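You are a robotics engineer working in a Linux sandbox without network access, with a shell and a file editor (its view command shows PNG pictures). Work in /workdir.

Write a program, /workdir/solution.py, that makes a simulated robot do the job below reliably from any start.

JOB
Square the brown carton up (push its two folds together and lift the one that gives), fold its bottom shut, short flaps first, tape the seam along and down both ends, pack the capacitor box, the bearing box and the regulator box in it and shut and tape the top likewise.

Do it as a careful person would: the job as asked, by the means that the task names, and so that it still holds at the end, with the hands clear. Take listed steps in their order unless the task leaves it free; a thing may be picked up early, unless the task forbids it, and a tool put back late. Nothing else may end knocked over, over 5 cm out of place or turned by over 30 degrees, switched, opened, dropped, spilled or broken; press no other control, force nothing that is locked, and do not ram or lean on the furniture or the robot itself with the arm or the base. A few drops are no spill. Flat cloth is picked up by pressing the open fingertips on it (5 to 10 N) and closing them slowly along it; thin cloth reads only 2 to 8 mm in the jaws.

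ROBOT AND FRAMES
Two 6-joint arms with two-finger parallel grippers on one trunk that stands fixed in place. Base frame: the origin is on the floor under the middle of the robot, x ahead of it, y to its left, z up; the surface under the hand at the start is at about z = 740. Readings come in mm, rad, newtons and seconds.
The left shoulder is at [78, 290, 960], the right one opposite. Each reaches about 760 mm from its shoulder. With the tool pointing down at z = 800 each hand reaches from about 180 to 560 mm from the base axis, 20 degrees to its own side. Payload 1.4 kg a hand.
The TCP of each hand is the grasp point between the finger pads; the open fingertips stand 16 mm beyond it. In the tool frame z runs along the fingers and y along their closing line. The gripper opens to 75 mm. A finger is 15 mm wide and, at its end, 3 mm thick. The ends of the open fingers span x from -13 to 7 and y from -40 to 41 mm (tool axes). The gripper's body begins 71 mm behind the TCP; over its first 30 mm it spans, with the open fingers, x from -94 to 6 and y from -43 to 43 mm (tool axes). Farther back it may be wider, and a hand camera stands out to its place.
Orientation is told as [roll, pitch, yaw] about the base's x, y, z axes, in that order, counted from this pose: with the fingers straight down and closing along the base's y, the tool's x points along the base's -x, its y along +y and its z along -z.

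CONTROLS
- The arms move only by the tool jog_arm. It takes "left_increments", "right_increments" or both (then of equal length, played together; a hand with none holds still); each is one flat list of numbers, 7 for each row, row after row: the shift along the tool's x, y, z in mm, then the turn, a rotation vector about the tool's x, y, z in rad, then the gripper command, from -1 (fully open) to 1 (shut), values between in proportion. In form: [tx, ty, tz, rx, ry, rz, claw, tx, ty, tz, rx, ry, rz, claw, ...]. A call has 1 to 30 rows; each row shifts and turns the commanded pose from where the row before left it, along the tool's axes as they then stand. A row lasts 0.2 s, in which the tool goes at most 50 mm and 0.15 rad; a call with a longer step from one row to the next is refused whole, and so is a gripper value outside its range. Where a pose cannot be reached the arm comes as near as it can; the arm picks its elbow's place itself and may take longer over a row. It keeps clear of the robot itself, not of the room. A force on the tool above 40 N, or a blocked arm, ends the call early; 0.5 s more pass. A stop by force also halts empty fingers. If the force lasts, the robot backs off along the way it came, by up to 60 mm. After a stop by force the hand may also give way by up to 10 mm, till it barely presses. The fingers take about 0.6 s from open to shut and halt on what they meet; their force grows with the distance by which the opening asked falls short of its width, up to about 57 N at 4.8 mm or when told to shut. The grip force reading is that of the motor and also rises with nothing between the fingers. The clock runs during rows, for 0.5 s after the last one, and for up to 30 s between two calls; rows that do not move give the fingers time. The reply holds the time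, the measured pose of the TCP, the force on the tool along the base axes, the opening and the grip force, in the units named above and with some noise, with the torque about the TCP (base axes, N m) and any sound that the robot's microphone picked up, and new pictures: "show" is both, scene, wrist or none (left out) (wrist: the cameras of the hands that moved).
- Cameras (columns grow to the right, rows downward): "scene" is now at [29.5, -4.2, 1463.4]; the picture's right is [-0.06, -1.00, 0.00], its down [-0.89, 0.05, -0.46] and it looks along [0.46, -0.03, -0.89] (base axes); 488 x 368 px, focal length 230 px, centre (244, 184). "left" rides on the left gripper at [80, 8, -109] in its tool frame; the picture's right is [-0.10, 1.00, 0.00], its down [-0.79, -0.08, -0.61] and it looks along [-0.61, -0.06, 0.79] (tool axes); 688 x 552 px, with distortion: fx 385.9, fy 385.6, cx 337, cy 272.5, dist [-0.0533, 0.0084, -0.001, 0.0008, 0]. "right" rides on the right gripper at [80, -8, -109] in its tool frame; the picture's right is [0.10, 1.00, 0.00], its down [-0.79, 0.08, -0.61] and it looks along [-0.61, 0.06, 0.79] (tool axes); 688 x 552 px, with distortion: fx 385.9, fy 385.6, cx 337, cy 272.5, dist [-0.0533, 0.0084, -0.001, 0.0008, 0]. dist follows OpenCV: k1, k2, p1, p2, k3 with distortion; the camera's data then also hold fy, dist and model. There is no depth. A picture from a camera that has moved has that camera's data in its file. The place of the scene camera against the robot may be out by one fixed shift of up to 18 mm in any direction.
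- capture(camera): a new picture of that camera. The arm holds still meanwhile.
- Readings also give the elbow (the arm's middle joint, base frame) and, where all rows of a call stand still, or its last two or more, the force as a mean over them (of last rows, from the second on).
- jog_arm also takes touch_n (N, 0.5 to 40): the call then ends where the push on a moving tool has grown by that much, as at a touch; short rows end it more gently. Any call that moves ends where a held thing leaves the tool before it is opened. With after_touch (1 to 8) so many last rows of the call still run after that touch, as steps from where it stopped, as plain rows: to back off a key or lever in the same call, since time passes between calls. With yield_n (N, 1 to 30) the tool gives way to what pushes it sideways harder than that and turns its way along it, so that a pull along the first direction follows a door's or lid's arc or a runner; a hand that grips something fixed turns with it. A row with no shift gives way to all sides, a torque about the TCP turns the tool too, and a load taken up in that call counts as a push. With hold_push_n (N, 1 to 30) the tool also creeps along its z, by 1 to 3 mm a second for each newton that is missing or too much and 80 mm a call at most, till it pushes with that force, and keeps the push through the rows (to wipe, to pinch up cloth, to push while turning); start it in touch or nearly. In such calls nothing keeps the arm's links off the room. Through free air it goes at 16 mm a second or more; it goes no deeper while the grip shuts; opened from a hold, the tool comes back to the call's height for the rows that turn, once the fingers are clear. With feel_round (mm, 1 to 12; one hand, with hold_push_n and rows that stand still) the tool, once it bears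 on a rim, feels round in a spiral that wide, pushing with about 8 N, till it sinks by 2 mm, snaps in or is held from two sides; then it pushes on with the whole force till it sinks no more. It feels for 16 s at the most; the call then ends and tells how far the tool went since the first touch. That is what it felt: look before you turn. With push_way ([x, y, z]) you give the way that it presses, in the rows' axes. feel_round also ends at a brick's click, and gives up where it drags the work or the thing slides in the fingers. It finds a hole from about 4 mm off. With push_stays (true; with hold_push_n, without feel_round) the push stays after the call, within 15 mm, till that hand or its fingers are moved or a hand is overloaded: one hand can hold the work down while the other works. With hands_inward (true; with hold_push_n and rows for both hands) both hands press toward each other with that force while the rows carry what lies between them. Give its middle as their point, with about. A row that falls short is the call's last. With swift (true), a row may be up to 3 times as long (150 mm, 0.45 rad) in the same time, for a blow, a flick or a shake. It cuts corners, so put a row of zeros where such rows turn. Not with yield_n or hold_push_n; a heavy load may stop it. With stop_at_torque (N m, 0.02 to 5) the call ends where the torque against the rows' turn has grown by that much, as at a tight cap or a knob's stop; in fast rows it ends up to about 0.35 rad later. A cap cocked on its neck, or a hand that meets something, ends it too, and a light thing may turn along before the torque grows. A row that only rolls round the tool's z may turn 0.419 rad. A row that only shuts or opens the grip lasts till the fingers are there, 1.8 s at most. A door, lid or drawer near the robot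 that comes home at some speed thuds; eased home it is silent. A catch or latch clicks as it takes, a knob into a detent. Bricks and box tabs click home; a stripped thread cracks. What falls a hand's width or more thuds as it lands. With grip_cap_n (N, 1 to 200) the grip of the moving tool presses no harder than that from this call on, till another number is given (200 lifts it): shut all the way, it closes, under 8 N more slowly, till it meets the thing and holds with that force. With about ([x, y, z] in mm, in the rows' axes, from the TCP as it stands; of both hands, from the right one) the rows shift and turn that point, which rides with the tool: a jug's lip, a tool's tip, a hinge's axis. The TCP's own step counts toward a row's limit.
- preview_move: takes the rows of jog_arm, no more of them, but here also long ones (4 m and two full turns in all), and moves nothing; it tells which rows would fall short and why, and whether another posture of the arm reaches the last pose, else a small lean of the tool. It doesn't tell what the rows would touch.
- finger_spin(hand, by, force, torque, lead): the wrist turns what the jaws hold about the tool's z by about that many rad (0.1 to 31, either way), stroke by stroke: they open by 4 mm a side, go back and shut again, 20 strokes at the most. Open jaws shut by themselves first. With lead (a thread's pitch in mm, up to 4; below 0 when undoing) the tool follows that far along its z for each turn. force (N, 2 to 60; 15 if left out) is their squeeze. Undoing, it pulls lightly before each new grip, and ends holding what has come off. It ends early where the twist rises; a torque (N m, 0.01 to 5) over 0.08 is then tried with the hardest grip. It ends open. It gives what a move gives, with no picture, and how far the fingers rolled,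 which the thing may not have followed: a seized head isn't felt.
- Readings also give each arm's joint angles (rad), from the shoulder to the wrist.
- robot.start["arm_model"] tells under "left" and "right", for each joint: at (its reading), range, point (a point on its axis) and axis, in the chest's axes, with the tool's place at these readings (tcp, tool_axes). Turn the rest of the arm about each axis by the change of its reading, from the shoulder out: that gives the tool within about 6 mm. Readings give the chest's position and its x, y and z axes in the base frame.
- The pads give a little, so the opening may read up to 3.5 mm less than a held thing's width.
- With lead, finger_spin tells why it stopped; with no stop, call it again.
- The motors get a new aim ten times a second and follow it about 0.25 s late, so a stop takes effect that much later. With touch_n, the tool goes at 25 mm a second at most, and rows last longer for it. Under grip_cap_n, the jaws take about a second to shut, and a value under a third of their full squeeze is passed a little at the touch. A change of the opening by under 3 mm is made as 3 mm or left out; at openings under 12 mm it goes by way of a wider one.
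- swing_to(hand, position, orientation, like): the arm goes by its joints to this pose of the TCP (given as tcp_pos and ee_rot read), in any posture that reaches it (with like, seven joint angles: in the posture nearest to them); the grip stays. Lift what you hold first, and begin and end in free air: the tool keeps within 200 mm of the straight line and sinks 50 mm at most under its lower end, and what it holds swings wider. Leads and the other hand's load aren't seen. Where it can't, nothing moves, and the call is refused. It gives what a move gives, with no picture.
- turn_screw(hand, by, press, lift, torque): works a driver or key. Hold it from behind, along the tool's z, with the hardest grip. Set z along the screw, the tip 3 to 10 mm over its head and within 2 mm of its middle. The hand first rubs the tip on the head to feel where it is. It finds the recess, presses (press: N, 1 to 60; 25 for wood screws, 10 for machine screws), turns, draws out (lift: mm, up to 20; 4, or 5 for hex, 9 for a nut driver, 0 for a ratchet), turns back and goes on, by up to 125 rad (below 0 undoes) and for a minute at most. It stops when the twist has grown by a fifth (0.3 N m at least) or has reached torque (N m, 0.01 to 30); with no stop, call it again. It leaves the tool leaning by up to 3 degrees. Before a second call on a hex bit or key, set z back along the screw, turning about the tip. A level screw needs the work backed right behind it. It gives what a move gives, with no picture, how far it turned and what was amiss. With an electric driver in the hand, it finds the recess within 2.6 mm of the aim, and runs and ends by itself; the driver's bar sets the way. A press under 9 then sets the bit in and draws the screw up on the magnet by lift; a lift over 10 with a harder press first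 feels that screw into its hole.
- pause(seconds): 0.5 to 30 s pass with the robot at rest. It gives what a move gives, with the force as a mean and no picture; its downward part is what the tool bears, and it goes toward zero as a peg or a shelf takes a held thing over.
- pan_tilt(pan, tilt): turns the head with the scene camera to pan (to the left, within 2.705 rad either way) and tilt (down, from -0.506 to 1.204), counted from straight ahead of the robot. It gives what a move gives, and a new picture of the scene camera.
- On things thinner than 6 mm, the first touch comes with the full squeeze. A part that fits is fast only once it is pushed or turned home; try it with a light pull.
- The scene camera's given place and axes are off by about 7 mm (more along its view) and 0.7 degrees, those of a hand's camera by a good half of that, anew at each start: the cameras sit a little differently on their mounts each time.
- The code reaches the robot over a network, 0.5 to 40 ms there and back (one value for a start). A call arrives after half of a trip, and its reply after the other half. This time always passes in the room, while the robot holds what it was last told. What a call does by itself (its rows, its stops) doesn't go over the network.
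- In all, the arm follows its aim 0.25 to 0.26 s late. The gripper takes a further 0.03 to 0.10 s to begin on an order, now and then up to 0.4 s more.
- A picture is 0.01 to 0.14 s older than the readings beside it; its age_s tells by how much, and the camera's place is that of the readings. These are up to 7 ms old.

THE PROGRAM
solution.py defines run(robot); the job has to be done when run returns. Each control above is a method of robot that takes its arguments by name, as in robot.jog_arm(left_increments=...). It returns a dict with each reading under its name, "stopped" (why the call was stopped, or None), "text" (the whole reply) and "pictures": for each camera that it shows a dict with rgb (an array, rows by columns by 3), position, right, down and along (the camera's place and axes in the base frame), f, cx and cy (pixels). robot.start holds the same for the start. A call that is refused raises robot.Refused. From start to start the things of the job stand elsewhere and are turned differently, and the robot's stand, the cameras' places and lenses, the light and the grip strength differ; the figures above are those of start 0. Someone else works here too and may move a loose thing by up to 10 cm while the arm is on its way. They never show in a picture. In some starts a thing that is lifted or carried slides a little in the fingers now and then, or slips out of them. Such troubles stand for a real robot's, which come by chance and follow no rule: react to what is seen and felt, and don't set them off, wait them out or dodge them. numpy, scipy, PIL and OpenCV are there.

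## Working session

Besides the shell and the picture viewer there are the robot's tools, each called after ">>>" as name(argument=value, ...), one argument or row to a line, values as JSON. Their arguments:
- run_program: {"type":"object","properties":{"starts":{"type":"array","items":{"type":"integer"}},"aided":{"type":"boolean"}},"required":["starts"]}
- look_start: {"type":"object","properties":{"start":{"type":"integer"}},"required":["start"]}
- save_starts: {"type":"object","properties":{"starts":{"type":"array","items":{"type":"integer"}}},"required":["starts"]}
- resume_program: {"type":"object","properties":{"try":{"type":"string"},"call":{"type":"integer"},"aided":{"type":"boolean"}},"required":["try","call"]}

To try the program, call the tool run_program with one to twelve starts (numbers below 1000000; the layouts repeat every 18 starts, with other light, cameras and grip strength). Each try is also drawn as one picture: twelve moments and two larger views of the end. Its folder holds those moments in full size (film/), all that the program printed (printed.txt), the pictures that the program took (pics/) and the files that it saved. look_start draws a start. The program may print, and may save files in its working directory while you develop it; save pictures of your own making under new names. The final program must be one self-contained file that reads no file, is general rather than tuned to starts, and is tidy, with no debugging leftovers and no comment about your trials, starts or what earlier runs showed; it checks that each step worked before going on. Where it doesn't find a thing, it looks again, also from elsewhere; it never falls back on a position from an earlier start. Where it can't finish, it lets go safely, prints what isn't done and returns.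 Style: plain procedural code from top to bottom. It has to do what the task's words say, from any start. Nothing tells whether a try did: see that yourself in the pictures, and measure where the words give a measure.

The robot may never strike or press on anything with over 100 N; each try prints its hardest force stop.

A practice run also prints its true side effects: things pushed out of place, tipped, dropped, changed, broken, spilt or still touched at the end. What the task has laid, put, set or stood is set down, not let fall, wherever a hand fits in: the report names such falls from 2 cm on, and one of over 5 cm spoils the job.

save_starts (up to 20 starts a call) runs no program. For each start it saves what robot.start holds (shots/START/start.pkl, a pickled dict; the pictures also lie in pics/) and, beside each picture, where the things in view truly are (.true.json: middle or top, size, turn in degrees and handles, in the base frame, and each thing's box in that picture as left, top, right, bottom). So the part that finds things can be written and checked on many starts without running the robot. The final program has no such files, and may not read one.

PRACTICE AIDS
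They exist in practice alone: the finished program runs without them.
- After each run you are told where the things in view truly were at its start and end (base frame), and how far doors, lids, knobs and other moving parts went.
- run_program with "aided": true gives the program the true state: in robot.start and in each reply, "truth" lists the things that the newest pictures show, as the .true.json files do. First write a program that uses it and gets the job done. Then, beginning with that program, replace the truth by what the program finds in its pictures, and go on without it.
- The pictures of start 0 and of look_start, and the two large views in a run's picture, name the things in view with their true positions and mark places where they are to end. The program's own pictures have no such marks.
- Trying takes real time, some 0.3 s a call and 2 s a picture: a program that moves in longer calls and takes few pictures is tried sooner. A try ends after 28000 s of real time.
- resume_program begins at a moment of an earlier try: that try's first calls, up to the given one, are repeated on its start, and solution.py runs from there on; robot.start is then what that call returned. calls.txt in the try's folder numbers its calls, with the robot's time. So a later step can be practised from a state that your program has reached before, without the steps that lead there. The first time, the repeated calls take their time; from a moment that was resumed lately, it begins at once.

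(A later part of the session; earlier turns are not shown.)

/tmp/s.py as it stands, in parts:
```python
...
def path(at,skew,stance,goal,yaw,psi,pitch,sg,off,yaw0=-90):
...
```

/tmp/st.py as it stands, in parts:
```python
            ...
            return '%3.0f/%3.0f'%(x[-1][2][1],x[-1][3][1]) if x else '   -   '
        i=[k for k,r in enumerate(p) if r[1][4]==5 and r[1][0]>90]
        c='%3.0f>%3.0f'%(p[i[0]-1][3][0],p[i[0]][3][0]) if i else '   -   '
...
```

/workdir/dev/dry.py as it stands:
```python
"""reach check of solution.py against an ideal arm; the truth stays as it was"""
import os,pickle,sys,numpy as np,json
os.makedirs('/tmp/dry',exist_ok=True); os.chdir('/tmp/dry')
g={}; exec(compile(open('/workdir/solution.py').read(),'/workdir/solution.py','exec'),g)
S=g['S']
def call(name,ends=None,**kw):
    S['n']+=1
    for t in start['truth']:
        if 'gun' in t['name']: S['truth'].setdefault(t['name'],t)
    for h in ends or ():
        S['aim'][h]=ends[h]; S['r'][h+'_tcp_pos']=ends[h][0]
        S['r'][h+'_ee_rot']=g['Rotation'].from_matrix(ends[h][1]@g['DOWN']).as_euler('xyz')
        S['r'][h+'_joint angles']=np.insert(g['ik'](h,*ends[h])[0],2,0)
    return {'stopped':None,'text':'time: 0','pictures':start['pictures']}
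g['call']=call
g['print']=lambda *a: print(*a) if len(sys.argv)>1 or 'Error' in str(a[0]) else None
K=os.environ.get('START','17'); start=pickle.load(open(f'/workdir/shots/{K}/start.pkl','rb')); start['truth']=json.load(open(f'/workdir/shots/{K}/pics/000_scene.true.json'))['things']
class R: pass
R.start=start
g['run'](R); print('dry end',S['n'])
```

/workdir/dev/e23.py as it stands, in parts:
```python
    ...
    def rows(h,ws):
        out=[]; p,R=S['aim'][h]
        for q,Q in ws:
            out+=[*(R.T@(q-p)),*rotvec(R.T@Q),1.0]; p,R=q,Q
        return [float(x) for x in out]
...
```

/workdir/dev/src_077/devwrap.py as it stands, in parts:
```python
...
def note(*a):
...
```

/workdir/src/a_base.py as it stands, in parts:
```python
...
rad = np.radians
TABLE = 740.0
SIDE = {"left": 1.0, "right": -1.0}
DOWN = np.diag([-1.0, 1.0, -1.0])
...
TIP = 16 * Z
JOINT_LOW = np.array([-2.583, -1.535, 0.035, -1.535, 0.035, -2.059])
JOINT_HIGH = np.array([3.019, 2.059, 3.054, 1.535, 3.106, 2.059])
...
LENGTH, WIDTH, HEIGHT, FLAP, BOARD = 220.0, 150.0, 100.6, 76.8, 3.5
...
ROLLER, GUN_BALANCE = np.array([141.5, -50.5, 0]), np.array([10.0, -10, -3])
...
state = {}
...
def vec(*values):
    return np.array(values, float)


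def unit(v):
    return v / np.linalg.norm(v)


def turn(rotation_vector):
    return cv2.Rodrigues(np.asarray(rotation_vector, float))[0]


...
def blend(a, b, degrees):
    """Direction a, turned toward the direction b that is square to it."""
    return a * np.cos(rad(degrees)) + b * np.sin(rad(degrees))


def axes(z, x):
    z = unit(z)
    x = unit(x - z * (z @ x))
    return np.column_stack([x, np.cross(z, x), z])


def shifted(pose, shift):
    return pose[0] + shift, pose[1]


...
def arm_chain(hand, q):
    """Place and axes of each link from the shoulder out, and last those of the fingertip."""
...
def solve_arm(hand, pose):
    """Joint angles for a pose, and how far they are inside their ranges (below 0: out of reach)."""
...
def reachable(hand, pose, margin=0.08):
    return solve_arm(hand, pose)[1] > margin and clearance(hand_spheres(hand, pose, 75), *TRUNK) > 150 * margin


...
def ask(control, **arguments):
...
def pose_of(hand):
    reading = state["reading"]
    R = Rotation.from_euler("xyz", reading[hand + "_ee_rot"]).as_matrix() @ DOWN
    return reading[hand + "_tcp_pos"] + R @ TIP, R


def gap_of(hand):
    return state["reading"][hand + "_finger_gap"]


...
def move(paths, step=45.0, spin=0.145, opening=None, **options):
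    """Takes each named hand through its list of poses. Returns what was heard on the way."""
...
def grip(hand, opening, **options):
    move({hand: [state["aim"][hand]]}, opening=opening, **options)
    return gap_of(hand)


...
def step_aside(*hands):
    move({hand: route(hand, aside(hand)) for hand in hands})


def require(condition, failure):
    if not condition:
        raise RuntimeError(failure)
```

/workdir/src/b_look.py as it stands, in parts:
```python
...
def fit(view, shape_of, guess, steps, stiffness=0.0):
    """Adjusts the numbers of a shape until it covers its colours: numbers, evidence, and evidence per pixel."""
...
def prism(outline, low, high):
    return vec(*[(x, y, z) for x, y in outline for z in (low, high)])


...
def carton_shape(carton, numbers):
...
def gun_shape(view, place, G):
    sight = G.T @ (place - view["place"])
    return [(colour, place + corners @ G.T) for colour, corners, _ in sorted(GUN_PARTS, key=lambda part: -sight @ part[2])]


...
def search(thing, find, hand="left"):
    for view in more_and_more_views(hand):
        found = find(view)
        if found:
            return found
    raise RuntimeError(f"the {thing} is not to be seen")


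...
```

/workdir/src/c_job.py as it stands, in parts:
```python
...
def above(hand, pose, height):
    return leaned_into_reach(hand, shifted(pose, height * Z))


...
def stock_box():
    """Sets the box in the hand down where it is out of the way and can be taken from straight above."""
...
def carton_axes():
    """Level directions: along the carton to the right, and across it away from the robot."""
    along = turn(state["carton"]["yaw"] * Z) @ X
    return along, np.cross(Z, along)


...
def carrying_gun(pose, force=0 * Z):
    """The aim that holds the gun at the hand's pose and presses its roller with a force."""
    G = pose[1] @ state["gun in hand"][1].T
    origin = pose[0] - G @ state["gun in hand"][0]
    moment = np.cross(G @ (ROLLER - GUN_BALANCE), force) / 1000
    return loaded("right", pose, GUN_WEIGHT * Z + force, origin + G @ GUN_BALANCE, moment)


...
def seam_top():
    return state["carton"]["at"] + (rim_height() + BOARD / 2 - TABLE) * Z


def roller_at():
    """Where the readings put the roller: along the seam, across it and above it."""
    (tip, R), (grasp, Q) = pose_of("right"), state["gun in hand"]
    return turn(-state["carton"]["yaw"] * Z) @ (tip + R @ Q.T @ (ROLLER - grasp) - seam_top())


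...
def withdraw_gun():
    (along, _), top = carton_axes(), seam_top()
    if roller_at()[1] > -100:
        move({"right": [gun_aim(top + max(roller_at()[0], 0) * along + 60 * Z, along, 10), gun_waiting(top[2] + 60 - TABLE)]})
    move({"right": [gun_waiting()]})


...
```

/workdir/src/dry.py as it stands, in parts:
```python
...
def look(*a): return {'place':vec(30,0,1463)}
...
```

```bash
cd /workdir/src; ../l 084 | cut -c1-250
```

```text
#### 084_start0
aside [-1.3 0.5 1.7] [-0.5 0.2 -0.2] 3.0
w0 [-0.2 0.6 2.4] [-0.3 -0.1 -0.1] 4.0
w0 [-1.3 0.7 -3.9] [-0.3 0.3 -0.1] 4.9
w0 [2 1.3 -0.1] [0.1 0 0 ] 5.9
w0 [-0.7 0.9 0.8] [-0.2 -0.2 0 ] 6.8
 ## 6 ['left hand out of reach, approached as far as the arm can: row 3 (row 3: joint 4 at its end (1 is at the shoulder); short by 40.0 mm and 0.0 rad)']
oor vs row [-0.4 1.4 -41.5] [-0.3 -0.2 0 ] 7.9
back [2.2 5.6 -39.1] [-0.3 0 -0.1] 9.0
time: 9.9 | left_tcp_pos: [313.2, 394.1, 1010.1] | left_ee_rot: [0.004, -0.29, 0.349] | left_ft_force: [-0.9, 1.2, -2.2] | left_ft_torque: [0.03, -0.06, 0.01] | left_finger_gap: 75.0 | left_finger_force: 0.0 | left
swung [-0.9 1.7 -5.2] [-0.2 0.6 0 ] 9.9
w1 [-0.7 1 -0.2] [-0.2 0.4 0 ] 10.8
w1 [-1.2 -1.2 -2.5] [-0.1 -0 0.1] 11.7
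w1 [2.8 0.3 0.1] [0.1 -0.2 0 ] 12.6
w1 [-1.8 -1 0 ] [-0.2 -0.3 0 ] 13.6
time: 14.3 | left_tcp_pos: [312.3, 391.2, 1014.4] | left_ee_rot: [0.004, -0.302, 0.349] | left_ft_force: [-0.2, -1.0, -1.8] | left_ft_torque: [0.03, 0.0, 0.01] | left_finger_gap: 75.0 | left_finger_force: 0.1 | lef
swung same [-1.7 -1.2 -0.9] [-0.2 -0.1 0 ] 14.3
w2 [-0.5 0.1 1.5] [-0.3 -0.3 -0.1] 15.2
w2 [-1.4 0.2 -3.9] [-0.3 0 -0.1] 16.1
w2 [4 0.8 -0.8] [0.1 -0.4 0 ] 17.0
w2 [0.1 -1.7 -1.1] [-0.2 -0.3 0 ] 18.0
```

```bash
cd /workdir/src; ./sub a_base.py <<'E'
def leaned_into_reach(hand, pose):
...
            return leaned
===>
def leaned_into_reach(hand, pose, force=0 * Z):
    """The pose with the tool leaned outward, or inward, as little as lets the hand exert the force there."""
    across = unit(np.cross(pose[0] - (60, 300 * SIDE[hand], 0), Z))
    for margin, degrees in itertools.product((0.12, 0.02), sorted(range(-60, 61, 2), key=abs)):
        leaned = pose[0], turn(rad(degrees) * across) @ pose[1]
        if reachable(hand, leaned, margin) and solve_arm(hand, loaded(hand, leaned, force))[1] > margin - 0.08:
            return leaned
=====
def loaded(hand, pose, force
===>
def within_ranges(hand, pose):
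    """The pose, or the nearest one to it where a joint would just pass its end."""
    q, margin = solve_arm(hand, pose)
    require(margin > -0.2, f"the {hand} hand cannot reach {pose[0].round()}")
    return pose if margin > 0.01 else arm_chain(hand, np.clip(q, JOINT_LOW + 0.01, JOINT_HIGH - 0.01))[-1]


def loaded(hand, pose, force
=====
    return {hand: poses[1:] for hand, poses in rows.items()}
===>
    return {hand: [within_ranges(hand, pose) for pose in poses[1:]] for hand, poses in rows.items()}
=====
        trouble = reply["stopped"] or
...
        lost = 
===>
        stopped, short = reply["stopped"], re.search(r"out of reach.*?row (\d+)", reply["text"])
        for hand in rows:
            state["aim"][hand] = pose_of(hand) if stopped else rows[hand][:int(short[1]) if short else 30][-1]
        require(not short, "a move fell short")
        require(not stopped or "left the tool" in stopped, f"a move was stopped ({stopped})")
        lost = 
=====
re.search(r"row (\d+)", trouble)[1]) - 1 if trouble else 30
===>
re.search(r"row (\d+)", stopped)[1]) - 1 if stopped else 30
=====
def route(hand, *goals):
===>
def restore_aim(hand):
    """A move that falls short leaves the robot's commanded pose off the program's aim; this sets it there again."""
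    tip, R = state["aim"][hand]
    ask("swing_to", hand=hand, position=(tip - R @ TIP).tolist(),
        orientation=Rotation.from_matrix(R @ DOWN).as_euler("xyz").tolist())


def route(hand, *goals):
=====
        end, margin = solve_arm(hand, goal)
...
        probe = 
===>
        end = solve_arm(hand, within_ranges(hand, goal))[0]
        probe = 
E
./sub c_job.py <<'E'
def poker(hand, point, along, lean):
...
def together
===>
def poker(hand, point, along, lean, force=0 * Z):
    """The aim for shut fingers that lean along the carton and push with their tip at the point."""
    pose = point, axes(blend(-Z, along, lean), np.cross(along, Z))
    return loaded(hand, leaned_into_reach(hand, pose, force), force)


def at_folds(middle, along, spare, height, force=0.0, press=0.0):
    left, right = (middle + reach * along + height * Z for reach in (-LENGTH / 2 - spare, LENGTH / 2 + WIDTH + spare))
    return {"left": poker("left", left, along, 10, force * along - press * Z),
            "right": poker("right", right, along, 0, -force * along - press / 2 * Z)}


def together
=====
        return {"left": loaded("left", poker("left", stop, along, lean), force * along - 5 * Z),
                "right": loaded("right", poker("right", fold, along, other), force * unit(stop - fold) - 4 * (angle < 2) * Z)}
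===>
        return {"left": poker("left", stop, along, lean, force * along - 5 * Z),
                "right": poker("right", fold, along, other, force * unit(stop - fold) - 4 * (angle < 2) * Z)}
=====
loaded(hand, poker(hand, tip, turn(side * twist * Z) @ along, side * 38), side * force * along)
===>
poker(hand, tip, turn(side * twist * Z) @ along, side * 38, side * force * along)
=====
    goal, free = vec(place, 0, height), vec(not push and not press, 1, not press)
===>
    goal, free = vec(place, 0, height), vec(not push and not press, 0.5 if push else 1, not press)
=====
def feel_far_wall():
===>
def sight_roller():
    """Measures how far beside the half-taped seam the roller runs, and moves the carton's place to match."""
    view, carton, (tip, R), (grasp, Q) = look("scene"), state["carton"], pose_of("right"), state["gun in hand"]
    top = seam_top()[2]
    strip = prism(itertools.product((-60, LENGTH / 2 + BOARD), (-24, 24)), top, top)

    def shape(numbers):
        x, y, yaw = numbers[:3]
        G = turn(numbers[5:]) @ R @ Q.T
        return (carton_shape(carton, (x, y, yaw, carton["skew"])) + [("tape", strip @ turn(yaw * Z).T + (x, y, 0))]
                + gun_shape(view, vec(*numbers[3:5], top + 12) - G @ ROLLER, G))

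    guess = vec(*carton["at"][:2], carton["yaw"], *(tip + R @ Q.T @ (ROLLER - grasp))[:2], 0, 0, 0)
    numbers = fit(view, shape, guess, (7, 7, 0.04, 7, 7, 0.06, 0.06, 0.06), 0.0005)[0]
    beside = vec(*numbers[3:5] - numbers[:2], 0) @ turn(numbers[2] * Z) @ Y
    note("sighted", "roller", beside, roller_at()[1])
    carton["at"] = carton["at"] + np.clip(roller_at()[1] - beside, -15, 15) * carton_axes()[1]


def feel_far_wall():
=====
    [look(camera) for camera in ("scene", "left", "right")]
===>
    sight_roller()
=====
    for hand, thing in (("right", "gun in hand"), ("left", "box in hand")):
        pose = pose_of(hand)
...
def begin(robot):
===>
    for hand, thing in (("right", "gun in hand"), ("left", "box in hand")):
        if gap_of(hand) < 1 or thing not in state:
            state.pop(thing, None)
            state["holding"].discard(hand)
    if "right" in state["holding"]:
        move({"right": [carrying_gun(shifted(pose_of("right"), height * Z)) for height in (0, 50)]})
        withdraw_gun()
    free = {hand: pose_of(hand) for hand in ("right", "left") if hand not in state["holding"]}
    move(together(free))
    for hand, pose in free.items():
        grip(hand, min(75, gap_of(hand) + 12), grip_cap_n=200)
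        move({hand: [above(hand, shifted(pose, -30 * pose[1][:, 2]), 50)]})
        grip(hand, 75)
        step_aside(hand)
    if "left" in state["holding"]:
        move({"left": [above("left", pose_of("left"), TABLE + 230 - pose_of("left")[0][2])]})
        step_aside("left")
    for hand in SIDE:
        restore_aim(hand)
    if "left" in state["holding"]:
        stock_box()
        step_aside("left")


def attempt(step, *arguments):
    """Tries a step up to three times, and lets go before each new try."""
    for left in reversed(range(3)):
        try:
            return step(*arguments)
        except RuntimeError as trouble:
            note("!!", trouble)
            if not left:
                raise
            if step is not let_go:
                attempt(let_go)


def begin(robot):
E
grep -n "def jog_arm\|def pause\|def capture\|class " dry.py; ./mk 2>&1 | tail -30
```

```text
37:class Any(float):
40:class R:
42:    def jog_arm(s,**kw):
72:    def capture(s,**kw): return dict(stopped=None,text='',pictures=start['pictures'])
project:355 < agreement:390 < fit:406 < sight_roller:1277 < finish_tape:1334 < tape_seam:1385 < attempt:1513 KeyError('axes')
clear the work place/lyi {'leaf': (7, 4, 'left')}
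square the carton up/lyi {'table': (-13, 30, 'left')}
stand the carton bottom up/lyi {'pole': (-2, 33, 'right')}
fold the near long flap of the bottom/inv {'pole': (35, 109, 'left')}
dry end 145 calls 247 s 
```

```bash
cd /workdir/src; grep -n "sight_gun" dry.py; sed -i 's/sight_gun=/sight_roller=lambda:None,sight_gun=/' dry.py; grep -n "sight_roller" dry.py | cut -c1-200
```

```text
(no output)
```

```bash
cd /workdir/src; sed -n 1,36p dry.py | cut -c1-220
```

```text
"""kinematic dry run of solution.py: reach margins, gaps between arms, to the pole, table, leaflet and the carton"""
import os,pickle,sys,json,numpy as np
os.makedirs('/tmp/dry',exist_ok=True); os.chdir('/tmp/dry')
exec(compile(open('/workdir/solution.py').read(),'/workdir/solution.py','exec'))
DEV['dry']=True
def look(*a): return {'place':vec(30,0,1463)}
def calibrate_head_camera(v): pass
def find_table(v): state['table']=np.float32([[(260,-700)],[(710,-700)],[(710,340)],[(260,340)]])
def carton_in(v,*s,**k): return dict(skew=np.pi/2)
def look_at_carton(*s):
    c=state['carton']
    if 'at' not in c: c.update(true_state(DEV['all']))
    fr=sys._getframe(1); L=fr.f_locals
    if fr.f_code.co_name=='square_up' and 'along' in L: c['skew']=rad(62)
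    if fr.f_code.co_name=='stand_up' and 'along' in L: c.update(stance=L['stance'],at=L['goal'],yaw=L['yaw'])
    if fr.f_code.co_name=='slide_carton' and 'at' in L: c.update(L['site'])
    if fr.f_code.co_name=='lay_on_side': c.update(stance='lying' if c['stance']=='upright' else 'upright')
def confirm_carton(): pass
def box_in(v,n,*a): return state['boxes'].get(n)
def locate_boxes():
    if 'boxes' not in state: state['boxes']={n:(vec(*DEV['all'][n]['centre'][:2],TABLE),rad(DEV['all'][n]['yaw']),BOXES[n]) for n in BOXES}
def locate_gun(): state.setdefault('gun',(vec(450,-600,769),turn(rad(8)*Z)))
def gun_offset(): return 0*Z
_shift=shift_gun
def shift_gun(p,y): _shift(p,y); state['gun']=p,turn(y*Z)
def displacement(*a): return 0*Z,np.eye(3),1
def tape_shows(): return True
def feel_far_wall(): return 0
K=os.environ.get('START','17'); start=pickle.load(open(f'/workdir/shots/{K}/start.pkl','rb')); start['truth']=json.load(open(f'/workdir/shots/{K}/pics/000_scene.true.json'))['things']
DEV['all']['red tape gun']={'centre':[450,-600,769],'yaw':8}
worst={}; clock={}
def low(k,v,info=''):
    w=worst.setdefault(DEV['step']+'/'+state.get('carton',{}).get('stance','')[:3],{})
    if v<w.get(k,(1e9,))[0]: w[k]=(v,DEV['n']+1,info)
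def require(c,m): pass
_gap=gap_of
```

```bash
cd /workdir/src; sed -i 's/^def feel_far_wall(): return 0/def feel_far_wall(): return 0\ndef sight_roller(): pass/' dry.py; ./mk 2>&1 | tail -30
sed -i "s/if r\[1\]\[4\]==5 and r\[1\]\[0\]>90/if r[1][4]==5 and r[1][0]>90/" /tmp/st.py; cat /tmp/drop.py
```

```text
jog_arm:51 < ask:197 < ask:1549 < move:244 < roll:1228 < <genexpr>:1352 < cut_tape:1352 < tape_seam:1386 < attempt:1513 AssertionError(array([ 43.8,  45.1, -12.9,  -0.1,   0.1,   0. ,   1. ]))
clear the work place/lyi {'leaf': (7, 4, 'left')}
square the carton up/lyi {'table': (-13, 30, 'left')}
stand the carton bottom up/lyi {'pole': (-2, 33, 'right')}
fold the near long flap of the bottom/inv {'pole': (35, 109, 'left')}
tape the bottom/inv {'reach': (1, 163, 'right[ 0.4  0.3  3.  -1.5  1.7 -0.9]'), 'pole': (-12, 155, 'right'), 'arms': (22, 161, '(46, 85)')}
lay the tape gun down after the bottom/inv {'guncarton': (31, 183, 'right')}
stand the carton upright/lyi {'pole': (15, 198, 'right')}
fold the near long flap of the top/upr {'pole': (34, 322, 'left')}
tape the top/upr {'reach': (1, 373, 'right[ 0.3  0.6  2.9 -1.5  1.6 -0.9]'), 'pole': (-18, 356, 'right'), 'table': (-42, 368, 'right')}
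dry end 374 calls 631 s 
def gun_truth():
    t=DEV['all']['red tape gun']; return [t['centre'],t['yaw'],t['tilt'],'' if 'red tape gun' in DEV['truth'] else 'old']
for _n in ('tip_gun','shift_gun','roll_gun_over'):
    wrap(_n,lambda r,*a,_n=_n: log('   ',DEV['n'],_n,*gun_truth()))
def drops():
    rng=np.random.default_rng(int(abs(DEV['all']['red tape gun']['centre'][0])))
    state['carton'].update(at=WORK_PLACE)
    try:
      for i in range(N_DROPS):
        attempt(bring_gun,GUN_REST)
        global gun_rising
        full=gun_rising; k=rng.integers(5,13)
        gun_rising=lambda pose: full(pose)[:k]
        take_gun(); gun_rising=full
        grip('right',75); ask('pause',seconds=1); del state['gun in hand']; let_go()
        log(DEV['n'],'dropped at',k,*gun_truth())
      attempt(return_gun)
    except RuntimeError as e: raise ValueError(e)
STEPS=[STEPS[0],('drops',drops)]; N_DROPS=6
```

```bash
cd /workdir/src; ./sub a_base.py <<'E'
rows[hand][-1], path[min(i, len(path) - 1)]
===>
rows[hand][-1], within_ranges(hand, path[min(i, len(path) - 1)])
E
./mk 2>&1 | tail -12
```

```text
clear the work place/lyi {'leaf': (7, 4, 'left')}
square the carton up/lyi {'table': (-13, 30, 'left')}
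stand the carton bottom up/lyi {'pole': (-2, 33, 'right')}
fold the near long flap of the bottom/inv {'pole': (35, 109, 'left')}
tape the bottom/inv {'reach': (1, 155, 'right[ 1.1  0.7  2.8 -1.5  2.5 -1. ]'), 'pole': (-13, 155, 'right'), 'arms': (22, 161, '(46, 85)')}
lay the tape gun down after the bottom/inv {'guncarton': (31, 183, 'right')}
stand the carton upright/lyi {'pole': (15, 198, 'right')}
fold the near long flap of the top/upr {'pole': (34, 322, 'left')}
tape the top/upr {'reach': (1, 355, 'right[ 1.3  0.6  2.9 -1.5  2.6 -0.6]'), 'pole': (-18, 356, 'right'), 'table': (-42, 368, 'right'), 'leaf': (2, 380, 'gun')}
slide the carton back after the top/upr {'leaf': (24, 401, 'right')}
dry end 409 calls 689 s 
```

>>> run_program(
  starts=[48,51,53,54,55,56,57,58],
  aided=true,
)

```text
start 48: the program ran to its end; ended at 1093 s after 741 calls; force stops 0; side effects: none; picture: runs/085_start48/film.png
truly, at the start (base frame, mm): brown carton middle [437.0, -228.0, 742.0], turned -83.0 degrees; capacitor box middle [405.0, -35.0, 758.0], turned -55.0 degrees; brown carton inside top [393.0, -233.0, 818.0], turned -83.0 degrees; bearing box middle [550.0, -30.0, 754.0], turned -40.0 degrees; regulator box middle [605.0, 69.0, 762.0], turned -153.0 degrees; brown carton left bottom flap middle [349.0, -203.0, 748.0], turned to 0.0 degrees (shut 90.0, open 0.0); brown carton front bottom flap middle [349.0, -239.0, 742.0], turned to 0.0 degrees (shut 90.0, open 0.0); brown carton left wall middle [433.0, -193.0, 748.0], turned to 2.0 degrees (shut 90.0, open 0.0); brown carton back bottom flap middle [367.0, -387.0, 751.0], turned to 0.0 degrees (shut 90.0, open 0.0); brown carton back wall middle [455.0, -377.0, 751.0], turned to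 178.0 degrees (shut 90.0, open 0.0); brown carton left top flap middle [517.0, -183.0, 748.0], turned to 0.0 degrees (shut 90.0, open 0.0); brown carton front top flap middle [525.0, -217.0, 742.0], turned to 0.0 degrees (shut 90.0, open 0.0); brown carton back top flap middle [543.0, -366.0, 751.0], turned to 0.0 degrees (shut 90.0, open 0.0)
truly, at the end (base frame, mm): brown carton middle [516.0, -78.0, 792.0], turned -91.0 degrees; red tape gun middle [488.0, -640.0, 769.0], turned 8.0 degrees
truly, parts that move: brown carton left bottom flap turns from 90 (shut) to 0 (open) degrees: 0 at the start, 0 to 172 on the way, 89.7 at the end; brown carton front bottom flap turns from 90 (shut) to 0 (open) degrees: 0 at the start, -13.2 to 90.4 on the way, 90 at the end; brown carton left wall turns from 90 (shut) to 0 (open) degrees: 2 at the start, 2 to 135 on the way, 87.4 at the end; brown carton back bottom flap turns from 90 (shut) to 0 (open) degrees: 0 at the start, -6 to 89.7 on the way, 89.7 at the end; brown carton back wall turns from 90 (shut) to 0 (open) degrees: 178 at the start, 45 to 178 on the way, 92.6 at the end; brown carton left top flap turns from 90 (shut) to 0 (open) degrees: 0 at the start, 0 to 172 on the way, 91.4 at the end; brown carton front top flap turns from 90 (shut) to 0 (open) degrees: 0 at the start, -6.2 to 87.8 on the way, 87.8 at the end; brown carton back top flap turns from 90 (shut) to 0 (open) degrees: 0 at the start, -8.9 to 90.4 on the way, 90.3 at the end

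start 51: the program ran to its end; ended at 963 s after 670 calls; force stops 0; side effects: none; picture: runs/085_start51/film.png
truly, at the start (base frame, mm): brown carton middle [350.0, 5.0, 742.0], turned -85.0 degrees; capacitor box middle [532.0, 264.0, 758.0], turned 0.0 degrees; brown carton inside top [306.0, 2.0, 818.0], turned -85.0 degrees; bearing box middle [614.0, 100.0, 754.0], turned 90.0 degrees; regulator box middle [438.0, 223.0, 762.0], turned 109.0 degrees; brown carton back wall middle [362.0, -144.0, 751.0], turned to 178.0 degrees (shut 90.0, open 0.0); brown carton back bottom flap middle [274.0, -151.0, 751.0], turned to 0.0 degrees (shut 90.0, open 0.0); brown carton front bottom flap middle [262.0, -2.0, 742.0], turned to 0.0 degrees (shut 90.0, open 0.0); brown carton back top flap middle [451.0, -137.0, 751.0], turned to 0.0 degrees (shut 90.0, open 0.0); brown carton left wall middle [348.0, 40.0, 748.0], turned to 2.0 degrees (shut 90.0, open 0.0); brown carton left bottom flap middle [263.0, 33.0, 748.0], turned to 0.0 degrees (shut 90.0, open 0.0); brown carton front top flap middle [439.0, 12.0, 742.0], turned to 0.0 degrees (shut 90.0, open 0.0); brown carton left top flap middle [432.0, 47.0, 748.0], turned to 0.0 degrees (shut 90.0, open 0.0)
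truly, at the end (base frame, mm): brown carton middle [390.0, -163.0, 799.0], turned 33.0 degrees; bearing box middle [468.0, -251.0, 757.0], turned -144.0 degrees; regulator box middle [430.0, -217.0, 769.0], turned -145.0 degrees; red tape gun middle [390.0, -566.0, 769.0], turned 26.0 degrees; brown carton left wall middle [342.0, -287.0, 796.0], turned to 87.5 degrees (shut 90.0, open 0.0); brown carton left top flap middle [374.0, -266.0, 840.0], turned to 93.9 degrees (shut 90.0, open 0.0); brown carton back top flap middle [469.0, -270.0, 874.0], turned to 39.2 degrees (shut 90.0, open 0.0); brown carton back wall middle [480.0, -287.0, 792.0], turned to 92.5 degrees (shut 90.0, open 0.0); brown carton front top flap middle [387.0, -158.0, 887.0], turned to -14.6 degrees (shut 90.0, open 0.0)
truly, parts that move: brown carton back wall turns from 90 (shut) to 0 (open) degrees: 178 at the start, 45 to 178 on the way, 92.5 at the end; brown carton back bottom flap turns from 90 (shut) to 0 (open) degrees: 0 at the start, -5.5 to 87.1 on the way, 87.1 at the end; brown carton front bottom flap turns from 90 (shut) to 0 (open) degrees: 0 at the start, -8.3 to 90.3 on the way, 89.9 at the end; brown carton back top flap turns from 90 (shut) to 0 (open) degrees: 0 at the start, -3.2 to 84.2 on the way, 39.2 at the end; brown carton left wall turns from 90 (shut) to 0 (open) degrees: 2 at the start, 2 to 135 on the way, 87.5 at the end; brown carton left bottom flap turns from 90 (shut) to 0 (open) degrees: 0 at the start, 0 to 172 on the way, 89.7 at the end; brown carton front top flap turns from 90 (shut) to 0 (open) degrees: 0 at the start, -55.3 to 85.6 on the way, -14.6 at the end; brown carton left top flap turns from 90 (shut) to 0 (open) degrees: 0 at the start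, 0 to 172 on the way, 93.9 at the end

start 53: the program ran to its end; ended at 901 s after 593 calls; force stops 0; side effects: none; picture: runs/085_start53/film.png
truly, at the start (base frame, mm): brown carton middle [290.0, -25.0, 742.0], turned -90.0 degrees; capacitor box middle [392.0, 158.0, 758.0], turned -68.0 degrees; brown carton inside top [245.0, -25.0, 818.0], turned -90.0 degrees; bearing box middle [414.0, 297.0, 754.0], turned 44.0 degrees; regulator box middle [501.0, 176.0, 762.0], turned 169.0 degrees; brown carton left wall middle [290.0, 10.0, 748.0], turned to 2.0 degrees (shut 90.0, open 0.0); brown carton left bottom flap middle [205.0, 10.0, 748.0], turned to 0.0 degrees (shut 90.0, open 0.0); brown carton front bottom flap middle [201.0, -25.0, 742.0], turned to 0.0 degrees (shut 90.0, open 0.0); brown carton left top flap middle [375.0, 10.0, 748.0], turned to 0.0 degrees (shut 90.0, open 0.0); brown carton front top flap middle [379.0, -25.0, 742.0], turned to 0.0 degrees (shut 90.0, open 0.0); brown carton back wall middle [290.0, -175.0, 751.0], turned to 178.0 degrees (shut 90.0, open 0.0); brown carton back bottom flap middle [201.0, -175.0, 751.0], turned to 0.0 degrees (shut 90.0, open 0.0); brown carton back top flap middle [379.0, -175.0, 751.0], turned to 0.0 degrees (shut 90.0, open 0.0); carton leaflet middle [669.0, -100.0, 873.0], turned -90.0 degrees
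truly, at the end (base frame, mm): regulator box middle [436.0, -63.0, 768.0], turned 96.0 degrees; red tape gun middle [303.0, -467.0, 769.0], turned 7.0 degrees; brown carton left wall middle [421.0, 41.0, 792.0], turned to 87.4 degrees (shut 90.0, open 0.0); brown carton left top flap middle [426.0, 4.0, 836.0], turned to 95.2 degrees (shut 90.0, open 0.0)
truly, parts that move: brown carton left wall turns from 90 (shut) to 0 (open) degrees: 2 at the start, 2 to 135 on the way, 87.4 at the end; brown carton left bottom flap turns from 90 (shut) to 0 (open) degrees: 0 at the start, 0 to 172 on the way, 89.8 at the end; brown carton front bottom flap turns from 90 (shut) to 0 (open) degrees: 0 at the start, -4.9 to 90.5 on the way, 90.2 at the end; brown carton left top flap turns from 90 (shut) to 0 (open) degrees: 0 at the start, 0 to 172 on the way, 95.2 at the end; brown carton front top flap turns from 90 (shut) to 0 (open) degrees: 0 at the start, -5.6 to 90.4 on the way, 90.4 at the end; brown carton back wall turns from 90 (shut) to 0 (open) degrees: 178 at the start, 45 to 178 on the way, 92.6 at the end; brown carton back bottom flap turns from 90 (shut) to 0 (open) degrees: 0 at the start, -6.6 to 90.4 on the way, 90.2 at the end; brown carton back top flap turns from 90 (shut) to 0 (open) degrees: 0 at the start, -3.3 to 90.5 on the way, 90.4 at the end

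start 54: the program ran to its end; ended at 466 s after 296 calls; force stops 0; side effects: none; picture: runs/085_start54/film.png
truly, at the start (base frame, mm): brown carton middle [332.0, -89.0, 742.0], turned -85.0 degrees; capacitor box middle [369.0, 84.0, 758.0], turned -72.0 degrees; brown carton inside top [288.0, -93.0, 818.0], turned -85.0 degrees; bearing box middle [536.0, 183.0, 754.0], turned 44.0 degrees; regulator box middle [416.0, 187.0, 762.0], turned 102.0 degrees; brown carton front bottom flap middle [244.0, -97.0, 742.0], turned to 0.0 degrees (shut 90.0, open 0.0); brown carton left wall middle [329.0, -54.0, 748.0], turned to 2.0 degrees (shut 90.0, open 0.0); brown carton left bottom flap middle [245.0, -62.0, 748.0], turned to 0.0 degrees (shut 90.0, open 0.0); brown carton back wall middle [346.0, -238.0, 751.0], turned to 178.0 degrees (shut 90.0, open 0.0); brown carton back bottom flap middle [257.0, -246.0, 751.0], turned to 0.0 degrees (shut 90.0, open 0.0); brown carton front top flap middle [421.0, -81.0, 742.0], turned to 0.0 degrees (shut 90.0, open 0.0); brown carton left top flap middle [414.0, -46.0, 748.0], turned to 0.0 degrees (shut 90.0, open 0.0); brown carton back top flap middle [434.0, -230.0, 751.0], turned to 0.0 degrees (shut 90.0, open 0.0); red tape gun middle [426.0, -434.0, 769.0], turned 14.0 degrees
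truly, at the end (base frame, mm): brown carton middle [422.0, 16.0, 792.0], turned -75.0 degrees; capacitor box middle [383.0, 319.0, 758.0], turned 4.0 degrees; bearing box middle [277.0, 394.0, 754.0], turned 4.0 degrees; regulator box middle [282.0, 279.0, 762.0], turned -176.0 degrees; brown carton back top flap middle [276.0, -29.0, 881.0], turned to 1.1 degrees (shut 90.0, open 0.0); brown carton back wall middle [275.0, -29.0, 792.0], turned to 92.6 degrees (shut 90.0, open 0.0); brown carton right top flap middle [377.0, -115.0, 877.0], turned to 0.0 degrees (shut 90.0, open 0.0); brown carton left top flap middle [320.0, 101.0, 877.0], turned to 1.1 degrees (shut 90.0, open 0.0); brown carton front top flap middle [421.0, 16.0, 881.0], turned to 1.0 degrees (shut 90.0, open 0.0); brown carton back bottom flap middle [312.0, -19.0, 742.0], turned to 90.3 degrees (shut 90.0, open 0.0); brown carton right wall middle [377.0, -115.0, 792.0], turned to 87.4 degrees (shut 90.0, open 0.0); brown carton left wall middle [320.0, 102.0, 792.0], turned to 87.4 degrees (shut 90.0, open 0.0); brown carton right bottom flap middle [366.0, -78.0, 746.0], turned to 90.0 degrees (shut 90.0, open 0.0); brown carton left bottom flap middle [332.0, 65.0, 747.0], turned to 91.7 degrees (shut 90.0, open 0.0); brown carton front bottom flap middle [385.0, 6.0, 742.0], turned to 90.2 degrees (shut 90.0, open 0.0)
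truly, parts that move: brown carton front bottom flap turns from 90 (shut) to 0 (open) degrees: 0 at the start, -5.6 to 90.3 on the way, 90.2 at the end; brown carton left wall turns from 90 (shut) to 0 (open) degrees: 2 at the start, 2 to 134.6 on the way, 87.4 at the end; brown carton left bottom flap turns from 90 (shut) to 0 (open) degrees: 0 at the start, 0 to 172 on the way, 91.7 at the end; brown carton back wall turns from 90 (shut) to 0 (open) degrees: 178 at the start, 45.4 to 178 on the way, 92.6 at the end; brown carton back bottom flap turns from 90 (shut) to 0 (open) degrees: 0 at the start, -4.4 to 90.3 on the way, 90.3 at the end; brown carton front top flap turns from 90 (shut) to 0 (open) degrees: 0 at the start, -5.5 to 6.6 on the way, 1 at the end; brown carton left top flap turns from 90 (shut) to 0 (open) degrees: 0 at the start, 0 to 3.2 on the way, 1.1 at the end; brown carton back top flap turns from 90 (shut) to 0 (open) degrees: 0 at the start, -0.6 to 9.2 on the way, 1.1 at the end

start 55: the program ran to its end; ended at 549 s after 397 calls; force stops 0; side effects: pk gun is still touched; picture: runs/085_start55/film.png
truly, at the start (base frame, mm): brown carton middle [445.0, -152.0, 742.0], turned -88.0 degrees; capacitor box middle [353.0, 257.0, 758.0], turned 151.0 degrees; brown carton inside top [401.0, -153.0, 818.0], turned -88.0 degrees; bearing box middle [486.0, 185.0, 754.0], turned -122.0 degrees; regulator box middle [378.0, 42.0, 762.0], turned 155.0 degrees; brown carton back bottom flap middle [361.0, -304.0, 751.0], turned to 0.0 degrees (shut 90.0, open 0.0); brown carton front bottom flap middle [356.0, -155.0, 742.0], turned to 0.0 degrees (shut 90.0, open 0.0); brown carton left bottom flap middle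 [359.0, -119.0, 748.0], turned to 0.0 degrees (shut 90.0, open 0.0); brown carton back wall middle [450.0, -301.0, 751.0], turned to 178.0 degrees (shut 90.0, open 0.0); brown carton left wall middle [444.0, -116.0, 748.0], turned to 2.0 degrees (shut 90.0, open 0.0); brown carton back top flap middle [539.0, -298.0, 751.0], turned to 0.0 degrees (shut 90.0, open 0.0); brown carton front top flap middle [534.0, -149.0, 742.0], turned to 0.0 degrees (shut 90.0, open 0.0); brown carton left top flap middle [529.0, -114.0, 748.0], turned to 0.0 degrees (shut 90.0, open 0.0); red tape gun middle [467.0, -522.0, 769.0], turned 9.0 degrees
truly, at the end (base frame, mm): brown carton middle [349.0, -303.0, 866.0], turned -48.0 degrees; capacitor box middle [353.0, 257.0, 758.0], turned 151.0 degrees; brown carton inside top [406.0, -251.0, 911.0], turned -48.0 degrees; bearing box middle [279.0, 353.0, 754.0], turned -1.0 degrees; regulator box middle [370.0, 414.0, 762.0], turned 179.0 degrees; red tape gun middle [474.0, -534.0, 931.0], turned 36.0 degrees; brown carton right wall middle [482.0, -335.0, 866.0], turned to 88.6 degrees (shut 90.0, open 0.0); brown carton right bottom flap middle [457.0, -307.0, 908.0], turned to 97.5 degrees (shut 90.0, open 0.0); brown carton front bottom flap middle [377.0, -277.0, 917.0], turned to 90.4 degrees (shut 90.0, open 0.0); brown carton back bottom flap middle [437.0, -228.0, 917.0], turned to 90.4 degrees (shut 90.0, open 0.0); brown carton front top flap middle [349.0, -302.0, 778.0], turned to 1.1 degrees (shut 90.0, open 0.0); brown carton back wall middle [465.0, -202.0, 866.0], turned to 91.4 degrees (shut 90.0, open 0.0); brown carton left bottom flap middle [357.0, -198.0, 912.0], turned to 92.1 degrees (shut 90.0, open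 0.0); brown carton left wall middle [332.0, -169.0, 866.0], turned to 88.6 degrees (shut 90.0, open 0.0); brown carton left top flap middle [332.0, -170.0, 782.0], turned to 1.2 degrees (shut 90.0, open 0.0)
truly, parts that move: brown carton back bottom flap turns from 90 (shut) to 0 (open) degrees: 0 at the start, -5.7 to 90.4 on the way, 90.4 at the end; brown carton front bottom flap turns from 90 (shut) to 0 (open) degrees: 0 at the start, -8.2 to 90.4 on the way, 90.4 at the end; brown carton left bottom flap turns from 90 (shut) to 0 (open) degrees: 0 at the start, 0 to 172 on the way, 92.1 at the end; brown carton back wall turns from 90 (shut) to 0 (open) degrees: 178 at the start, 45 to 178 on the way, 91.4 at the end; brown carton left wall turns from 90 (shut) to 0 (open) degrees: 2 at the start, 2 to 135 on the way, 88.6 at the end; brown carton back top flap turns from 90 (shut) to 0 (open) degrees: 0 at the start, -0.8 to 2 on the way, 0.3 at the end; brown carton front top flap turns from 90 (shut) to 0 (open) degrees: 0 at the start, -0.9 to 4.2 on the way, 1.1 at the end; brown carton left top flap turns from 90 (shut) to 0 (open) degrees: 0 at the start, 0 to 3.4 on the way, 1.2 at the end

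start 56: the program ran to its end; ended at 786 s after 516 calls; force stops 0; side effects: none; picture: runs/085_start56/film.png
truly, at the start (base frame, mm): brown carton middle [472.0, -201.0, 742.0], turned -88.0 degrees; capacitor box middle [511.0, -22.0, 758.0], turned 82.0 degrees; brown carton inside top [428.0, -202.0, 818.0], turned -88.0 degrees; bearing box middle [266.0, 55.0, 754.0], turned 83.0 degrees; regulator box middle [365.0, -45.0, 762.0], turned -175.0 degrees; brown carton left bottom flap middle [386.0, -168.0, 748.0], turned to 0.0 degrees (shut 90.0, open 0.0); brown carton front bottom flap middle [384.0, -203.0, 742.0], turned to 0.0 degrees (shut 90.0, open 0.0); brown carton back bottom flap middle [388.0, -353.0, 751.0], turned to 0.0 degrees (shut 90.0, open 0.0); brown carton left wall middle [471.0, -166.0, 748.0], turned to 2.0 degrees (shut 90.0, open 0.0); brown carton back wall middle [476.0, -351.0, 751.0], turned to 178.0 degrees (shut 90.0, open 0.0); brown carton left top flap middle [556.0, -163.0, 748.0], turned to 0.0 degrees (shut 90.0, open 0.0); brown carton front top flap middle [561.0, -198.0, 742.0], turned to 0.0 degrees (shut 90.0, open 0.0); brown carton back top flap middle [565.0, -348.0, 751.0], turned to 0.0 degrees (shut 90.0, open 0.0)
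truly, at the end (base frame, mm): brown carton middle [512.0, -78.0, 792.0], turned -90.0 degrees; capacitor box middle [492.0, -81.0, 763.0], turned -90.0 degrees; regulator box middle [439.0, -81.0, 768.0], turned 89.0 degrees; red tape gun middle [416.0, -618.0, 769.0], turned 29.0 degrees
truly, parts that move: brown carton left bottom flap turns from 90 (shut) to 0 (open) degrees: 0 at the start, 0 to 172 on the way, 89.8 at the end; brown carton front bottom flap turns from 90 (shut) to 0 (open) degrees: 0 at the start, -8.5 to 90.4 on the way, 90 at the end; brown carton back bottom flap turns from 90 (shut) to 0 (open) degrees: 0 at the start, -4.7 to 90.1 on the way, 90 at the end; brown carton left wall turns from 90 (shut) to 0 (open) degrees: 2 at the start, 2 to 135 on the way, 88.3 at the end; brown carton back wall turns from 90 (shut) to 0 (open) degrees: 178 at the start, 45 to 178 on the way, 91.7 at the end; brown carton left top flap turns from 90 (shut) to 0 (open) degrees: 0 at the start, 0 to 172 on the way, 94.8 at the end; brown carton front top flap turns from 90 (shut) to 0 (open) degrees: 0 at the start, -3.5 to 90.2 on the way, 90.2 at the end; brown carton back top flap turns from 90 (shut) to 0 (open) degrees: 0 at the start, -10 to 90.3 on the way, 90.3 at the end

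start 57: the program ran to its end; ended at 925 s after 629 calls; force stops 0; side effects: none; picture: runs/085_start57/film.png
truly, at the start (base frame, mm): brown carton middle [525.0, -205.0, 742.0], turned -103.0 degrees; capacitor box middle [516.0, -5.0, 758.0], turned 11.0 degrees; brown carton inside top [482.0, -195.0, 818.0], turned -103.0 degrees; bearing box middle [303.0, -87.0, 754.0], turned 14.0 degrees; regulator box middle [454.0, 195.0, 762.0], turned -26.0 degrees; brown carton back bottom flap middle [405.0, -331.0, 751.0], turned to 0.0 degrees (shut 90.0, open 0.0); brown carton right bottom flap middle [400.0, -366.0, 744.0], turned to -0.0 degrees (shut 90.0, open 0.0); brown carton front bottom flap middle [439.0, -185.0, 742.0], turned to 0.0 degrees (shut 90.0, open 0.0); brown carton left bottom flap middle [451.0, -152.0, 748.0], turned to 0.0 degrees (shut 90.0, open 0.0); brown carton back wall middle [491.0, -351.0, 751.0], turned to 178.0 degrees (shut 90.0, open 0.0); brown carton left wall middle [533.0, -171.0, 748.0], turned to 2.0 degrees (shut 90.0, open 0.0); brown carton back top flap middle [578.0, -372.0, 751.0], turned to 0.0 degrees (shut 90.0, open 0.0); brown carton front top flap middle [612.0, -226.0, 742.0], turned to 0.0 degrees (shut 90.0, open 0.0); brown carton left top flap middle [616.0, -191.0, 748.0], turned to 0.0 degrees (shut 90.0, open 0.0); red tape gun middle [472.0, -609.0, 769.0], turned -7.0 degrees
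truly, at the end (base frame, mm): brown carton middle [511.0, -68.0, 792.0], turned -90.0 degrees; red tape gun middle [462.0, -612.0, 769.0], turned -5.0 degrees; brown carton left top flap middle [436.0, 2.0, 838.0], turned to 92.3 degrees (shut 90.0, open 0.0)
truly, parts that move: brown carton back bottom flap turns from 90 (shut) to 0 (open) degrees: 0 at the start, -4.9 to 90.5 on the way, 90.2 at the end; brown carton right bottom flap turns from 90 (shut) to 0 (open) degrees: -0 at the start, -0 to 172 on the way, 89.7 at the end; brown carton front bottom flap turns from 90 (shut) to 0 (open) degrees: 0 at the start, -7 to 90.4 on the way, 90 at the end; brown carton left bottom flap turns from 90 (shut) to 0 (open) degrees: 0 at the start, 0 to 172 on the way, 91.4 at the end; brown carton back wall turns from 90 (shut) to 0 (open) degrees: 178 at the start, 45 to 178 on the way, 92.6 at the end; brown carton left wall turns from 90 (shut) to 0 (open) degrees: 2 at the start, 2 to 135 on the way, 87.4 at the end; brown carton back top flap turns from 90 (shut) to 0 (open) degrees: 0 at the start, -4.6 to 90.4 on the way, 90.3 at the end; brown carton front top flap turns from 90 (shut) to 0 (open) degrees: 0 at the start, -5.9 to 90.4 on the way, 90.3 at the end

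start 58: the program ran to its end; ended at 588 s after 356 calls; force stops 0; side effects: none; picture: runs/085_start58/film.png
truly, at the start (base frame, mm): brown carton middle [440.0, -175.0, 742.0], turned -90.0 degrees; capacitor box middle [302.0, -25.0, 758.0], turned -4.0 degrees; brown carton inside top [395.0, -175.0, 818.0], turned -90.0 degrees; bearing box middle [430.0, 42.0, 754.0], turned 141.0 degrees; regulator box middle [361.0, 126.0, 762.0], turned -96.0 degrees; brown carton front bottom flap middle [351.0, -175.0, 742.0], turned to 0.0 degrees (shut 90.0, open 0.0); brown carton left bottom flap middle [355.0, -140.0, 748.0], turned to 0.0 degrees (shut 90.0, open 0.0); brown carton back bottom flap middle [351.0, -325.0, 751.0], turned to 0.0 degrees (shut 90.0, open 0.0); brown carton left wall middle [440.0, -140.0, 748.0], turned to 2.0 degrees (shut 90.0, open 0.0); brown carton back wall middle [440.0, -325.0, 751.0], turned to 178.0 degrees (shut 90.0, open 0.0); brown carton left top flap middle [525.0, -140.0, 748.0], turned to 0.0 degrees (shut 90.0, open 0.0); brown carton front top flap middle [529.0, -175.0, 742.0], turned to 0.0 degrees (shut 90.0, open 0.0); brown carton back top flap middle [529.0, -325.0, 751.0], turned to 0.0 degrees (shut 90.0, open 0.0)
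truly, at the end (base frame, mm): brown carton middle [365.0, -286.0, 866.0], turned -48.0 degrees; capacitor box middle [488.0, 284.0, 758.0], turned 4.0 degrees; brown carton inside top [422.0, -235.0, 911.0], turned -48.0 degrees; bearing box middle [400.0, 337.0, 754.0], turned -177.0 degrees; regulator box middle [315.0, 276.0, 762.0], turned 2.0 degrees; brown carton front bottom flap middle [393.0, -261.0, 917.0], turned to 90.4 degrees (shut 90.0, open 0.0); brown carton right bottom flap middle [475.0, -292.0, 908.0], turned to 98.0 degrees (shut 90.0, open 0.0); brown carton front top flap middle [365.0, -286.0, 778.0], turned to 1.1 degrees (shut 90.0, open 0.0); brown carton right wall middle [499.0, -321.0, 866.0], turned to 87.4 degrees (shut 90.0, open 0.0); brown carton left bottom flap middle [374.0, -184.0, 910.0], turned to 94.7 degrees (shut 90.0, open 0.0); brown carton back bottom flap middle [455.0, -214.0, 917.0], turned to 90.5 degrees (shut 90.0, open 0.0); brown carton left wall middle [350.0, -154.0, 866.0], turned to 87.4 degrees (shut 90.0, open 0.0); brown carton right top flap middle [499.0, -321.0, 782.0], turned to -0.0 degrees (shut 90.0, open 0.0); red tape gun middle [579.0, -512.0, 769.0], turned 103.0 degrees; brown carton back wall middle [484.0, -189.0, 866.0], turned to 92.6 degrees (shut 90.0, open 0.0); brown carton left top flap middle [350.0, -154.0, 782.0], turned to 0.1 degrees (shut 90.0, open 0.0)
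truly, parts that move: brown carton front bottom flap turns from 90 (shut) to 0 (open) degrees: 0 at the start, -5.8 to 90.5 on the way, 90.4 at the end; brown carton left bottom flap turns from 90 (shut) to 0 (open) degrees: 0 at the start, 0 to 172 on the way, 94.7 at the end; brown carton back bottom flap turns from 90 (shut) to 0 (open) degrees: 0 at the start, -5.2 to 90.5 on the way, 90.5 at the end; brown carton left wall turns from 90 (shut) to 0 (open) degrees: 2 at the start, 2 to 135 on the way, 87.4 at the end; brown carton back wall turns from 90 (shut) to 0 (open) degrees: 178 at the start, 45 to 178 on the way, 92.6 at the end; brown carton left top flap turns from 90 (shut) to 0 (open) degrees: 0 at the start, 0 to 0.1 on the way, 0.1 at the end; brown carton front top flap turns from 90 (shut) to 0 (open) degrees: 0 at the start, -0.7 to 1.4 on the way, 1.1 at the end; brown carton back top flap turns from 90 (shut) to 0 (open) degrees: 0 at the start, 0 to 8.8 on the way, 0.8 at the end
```

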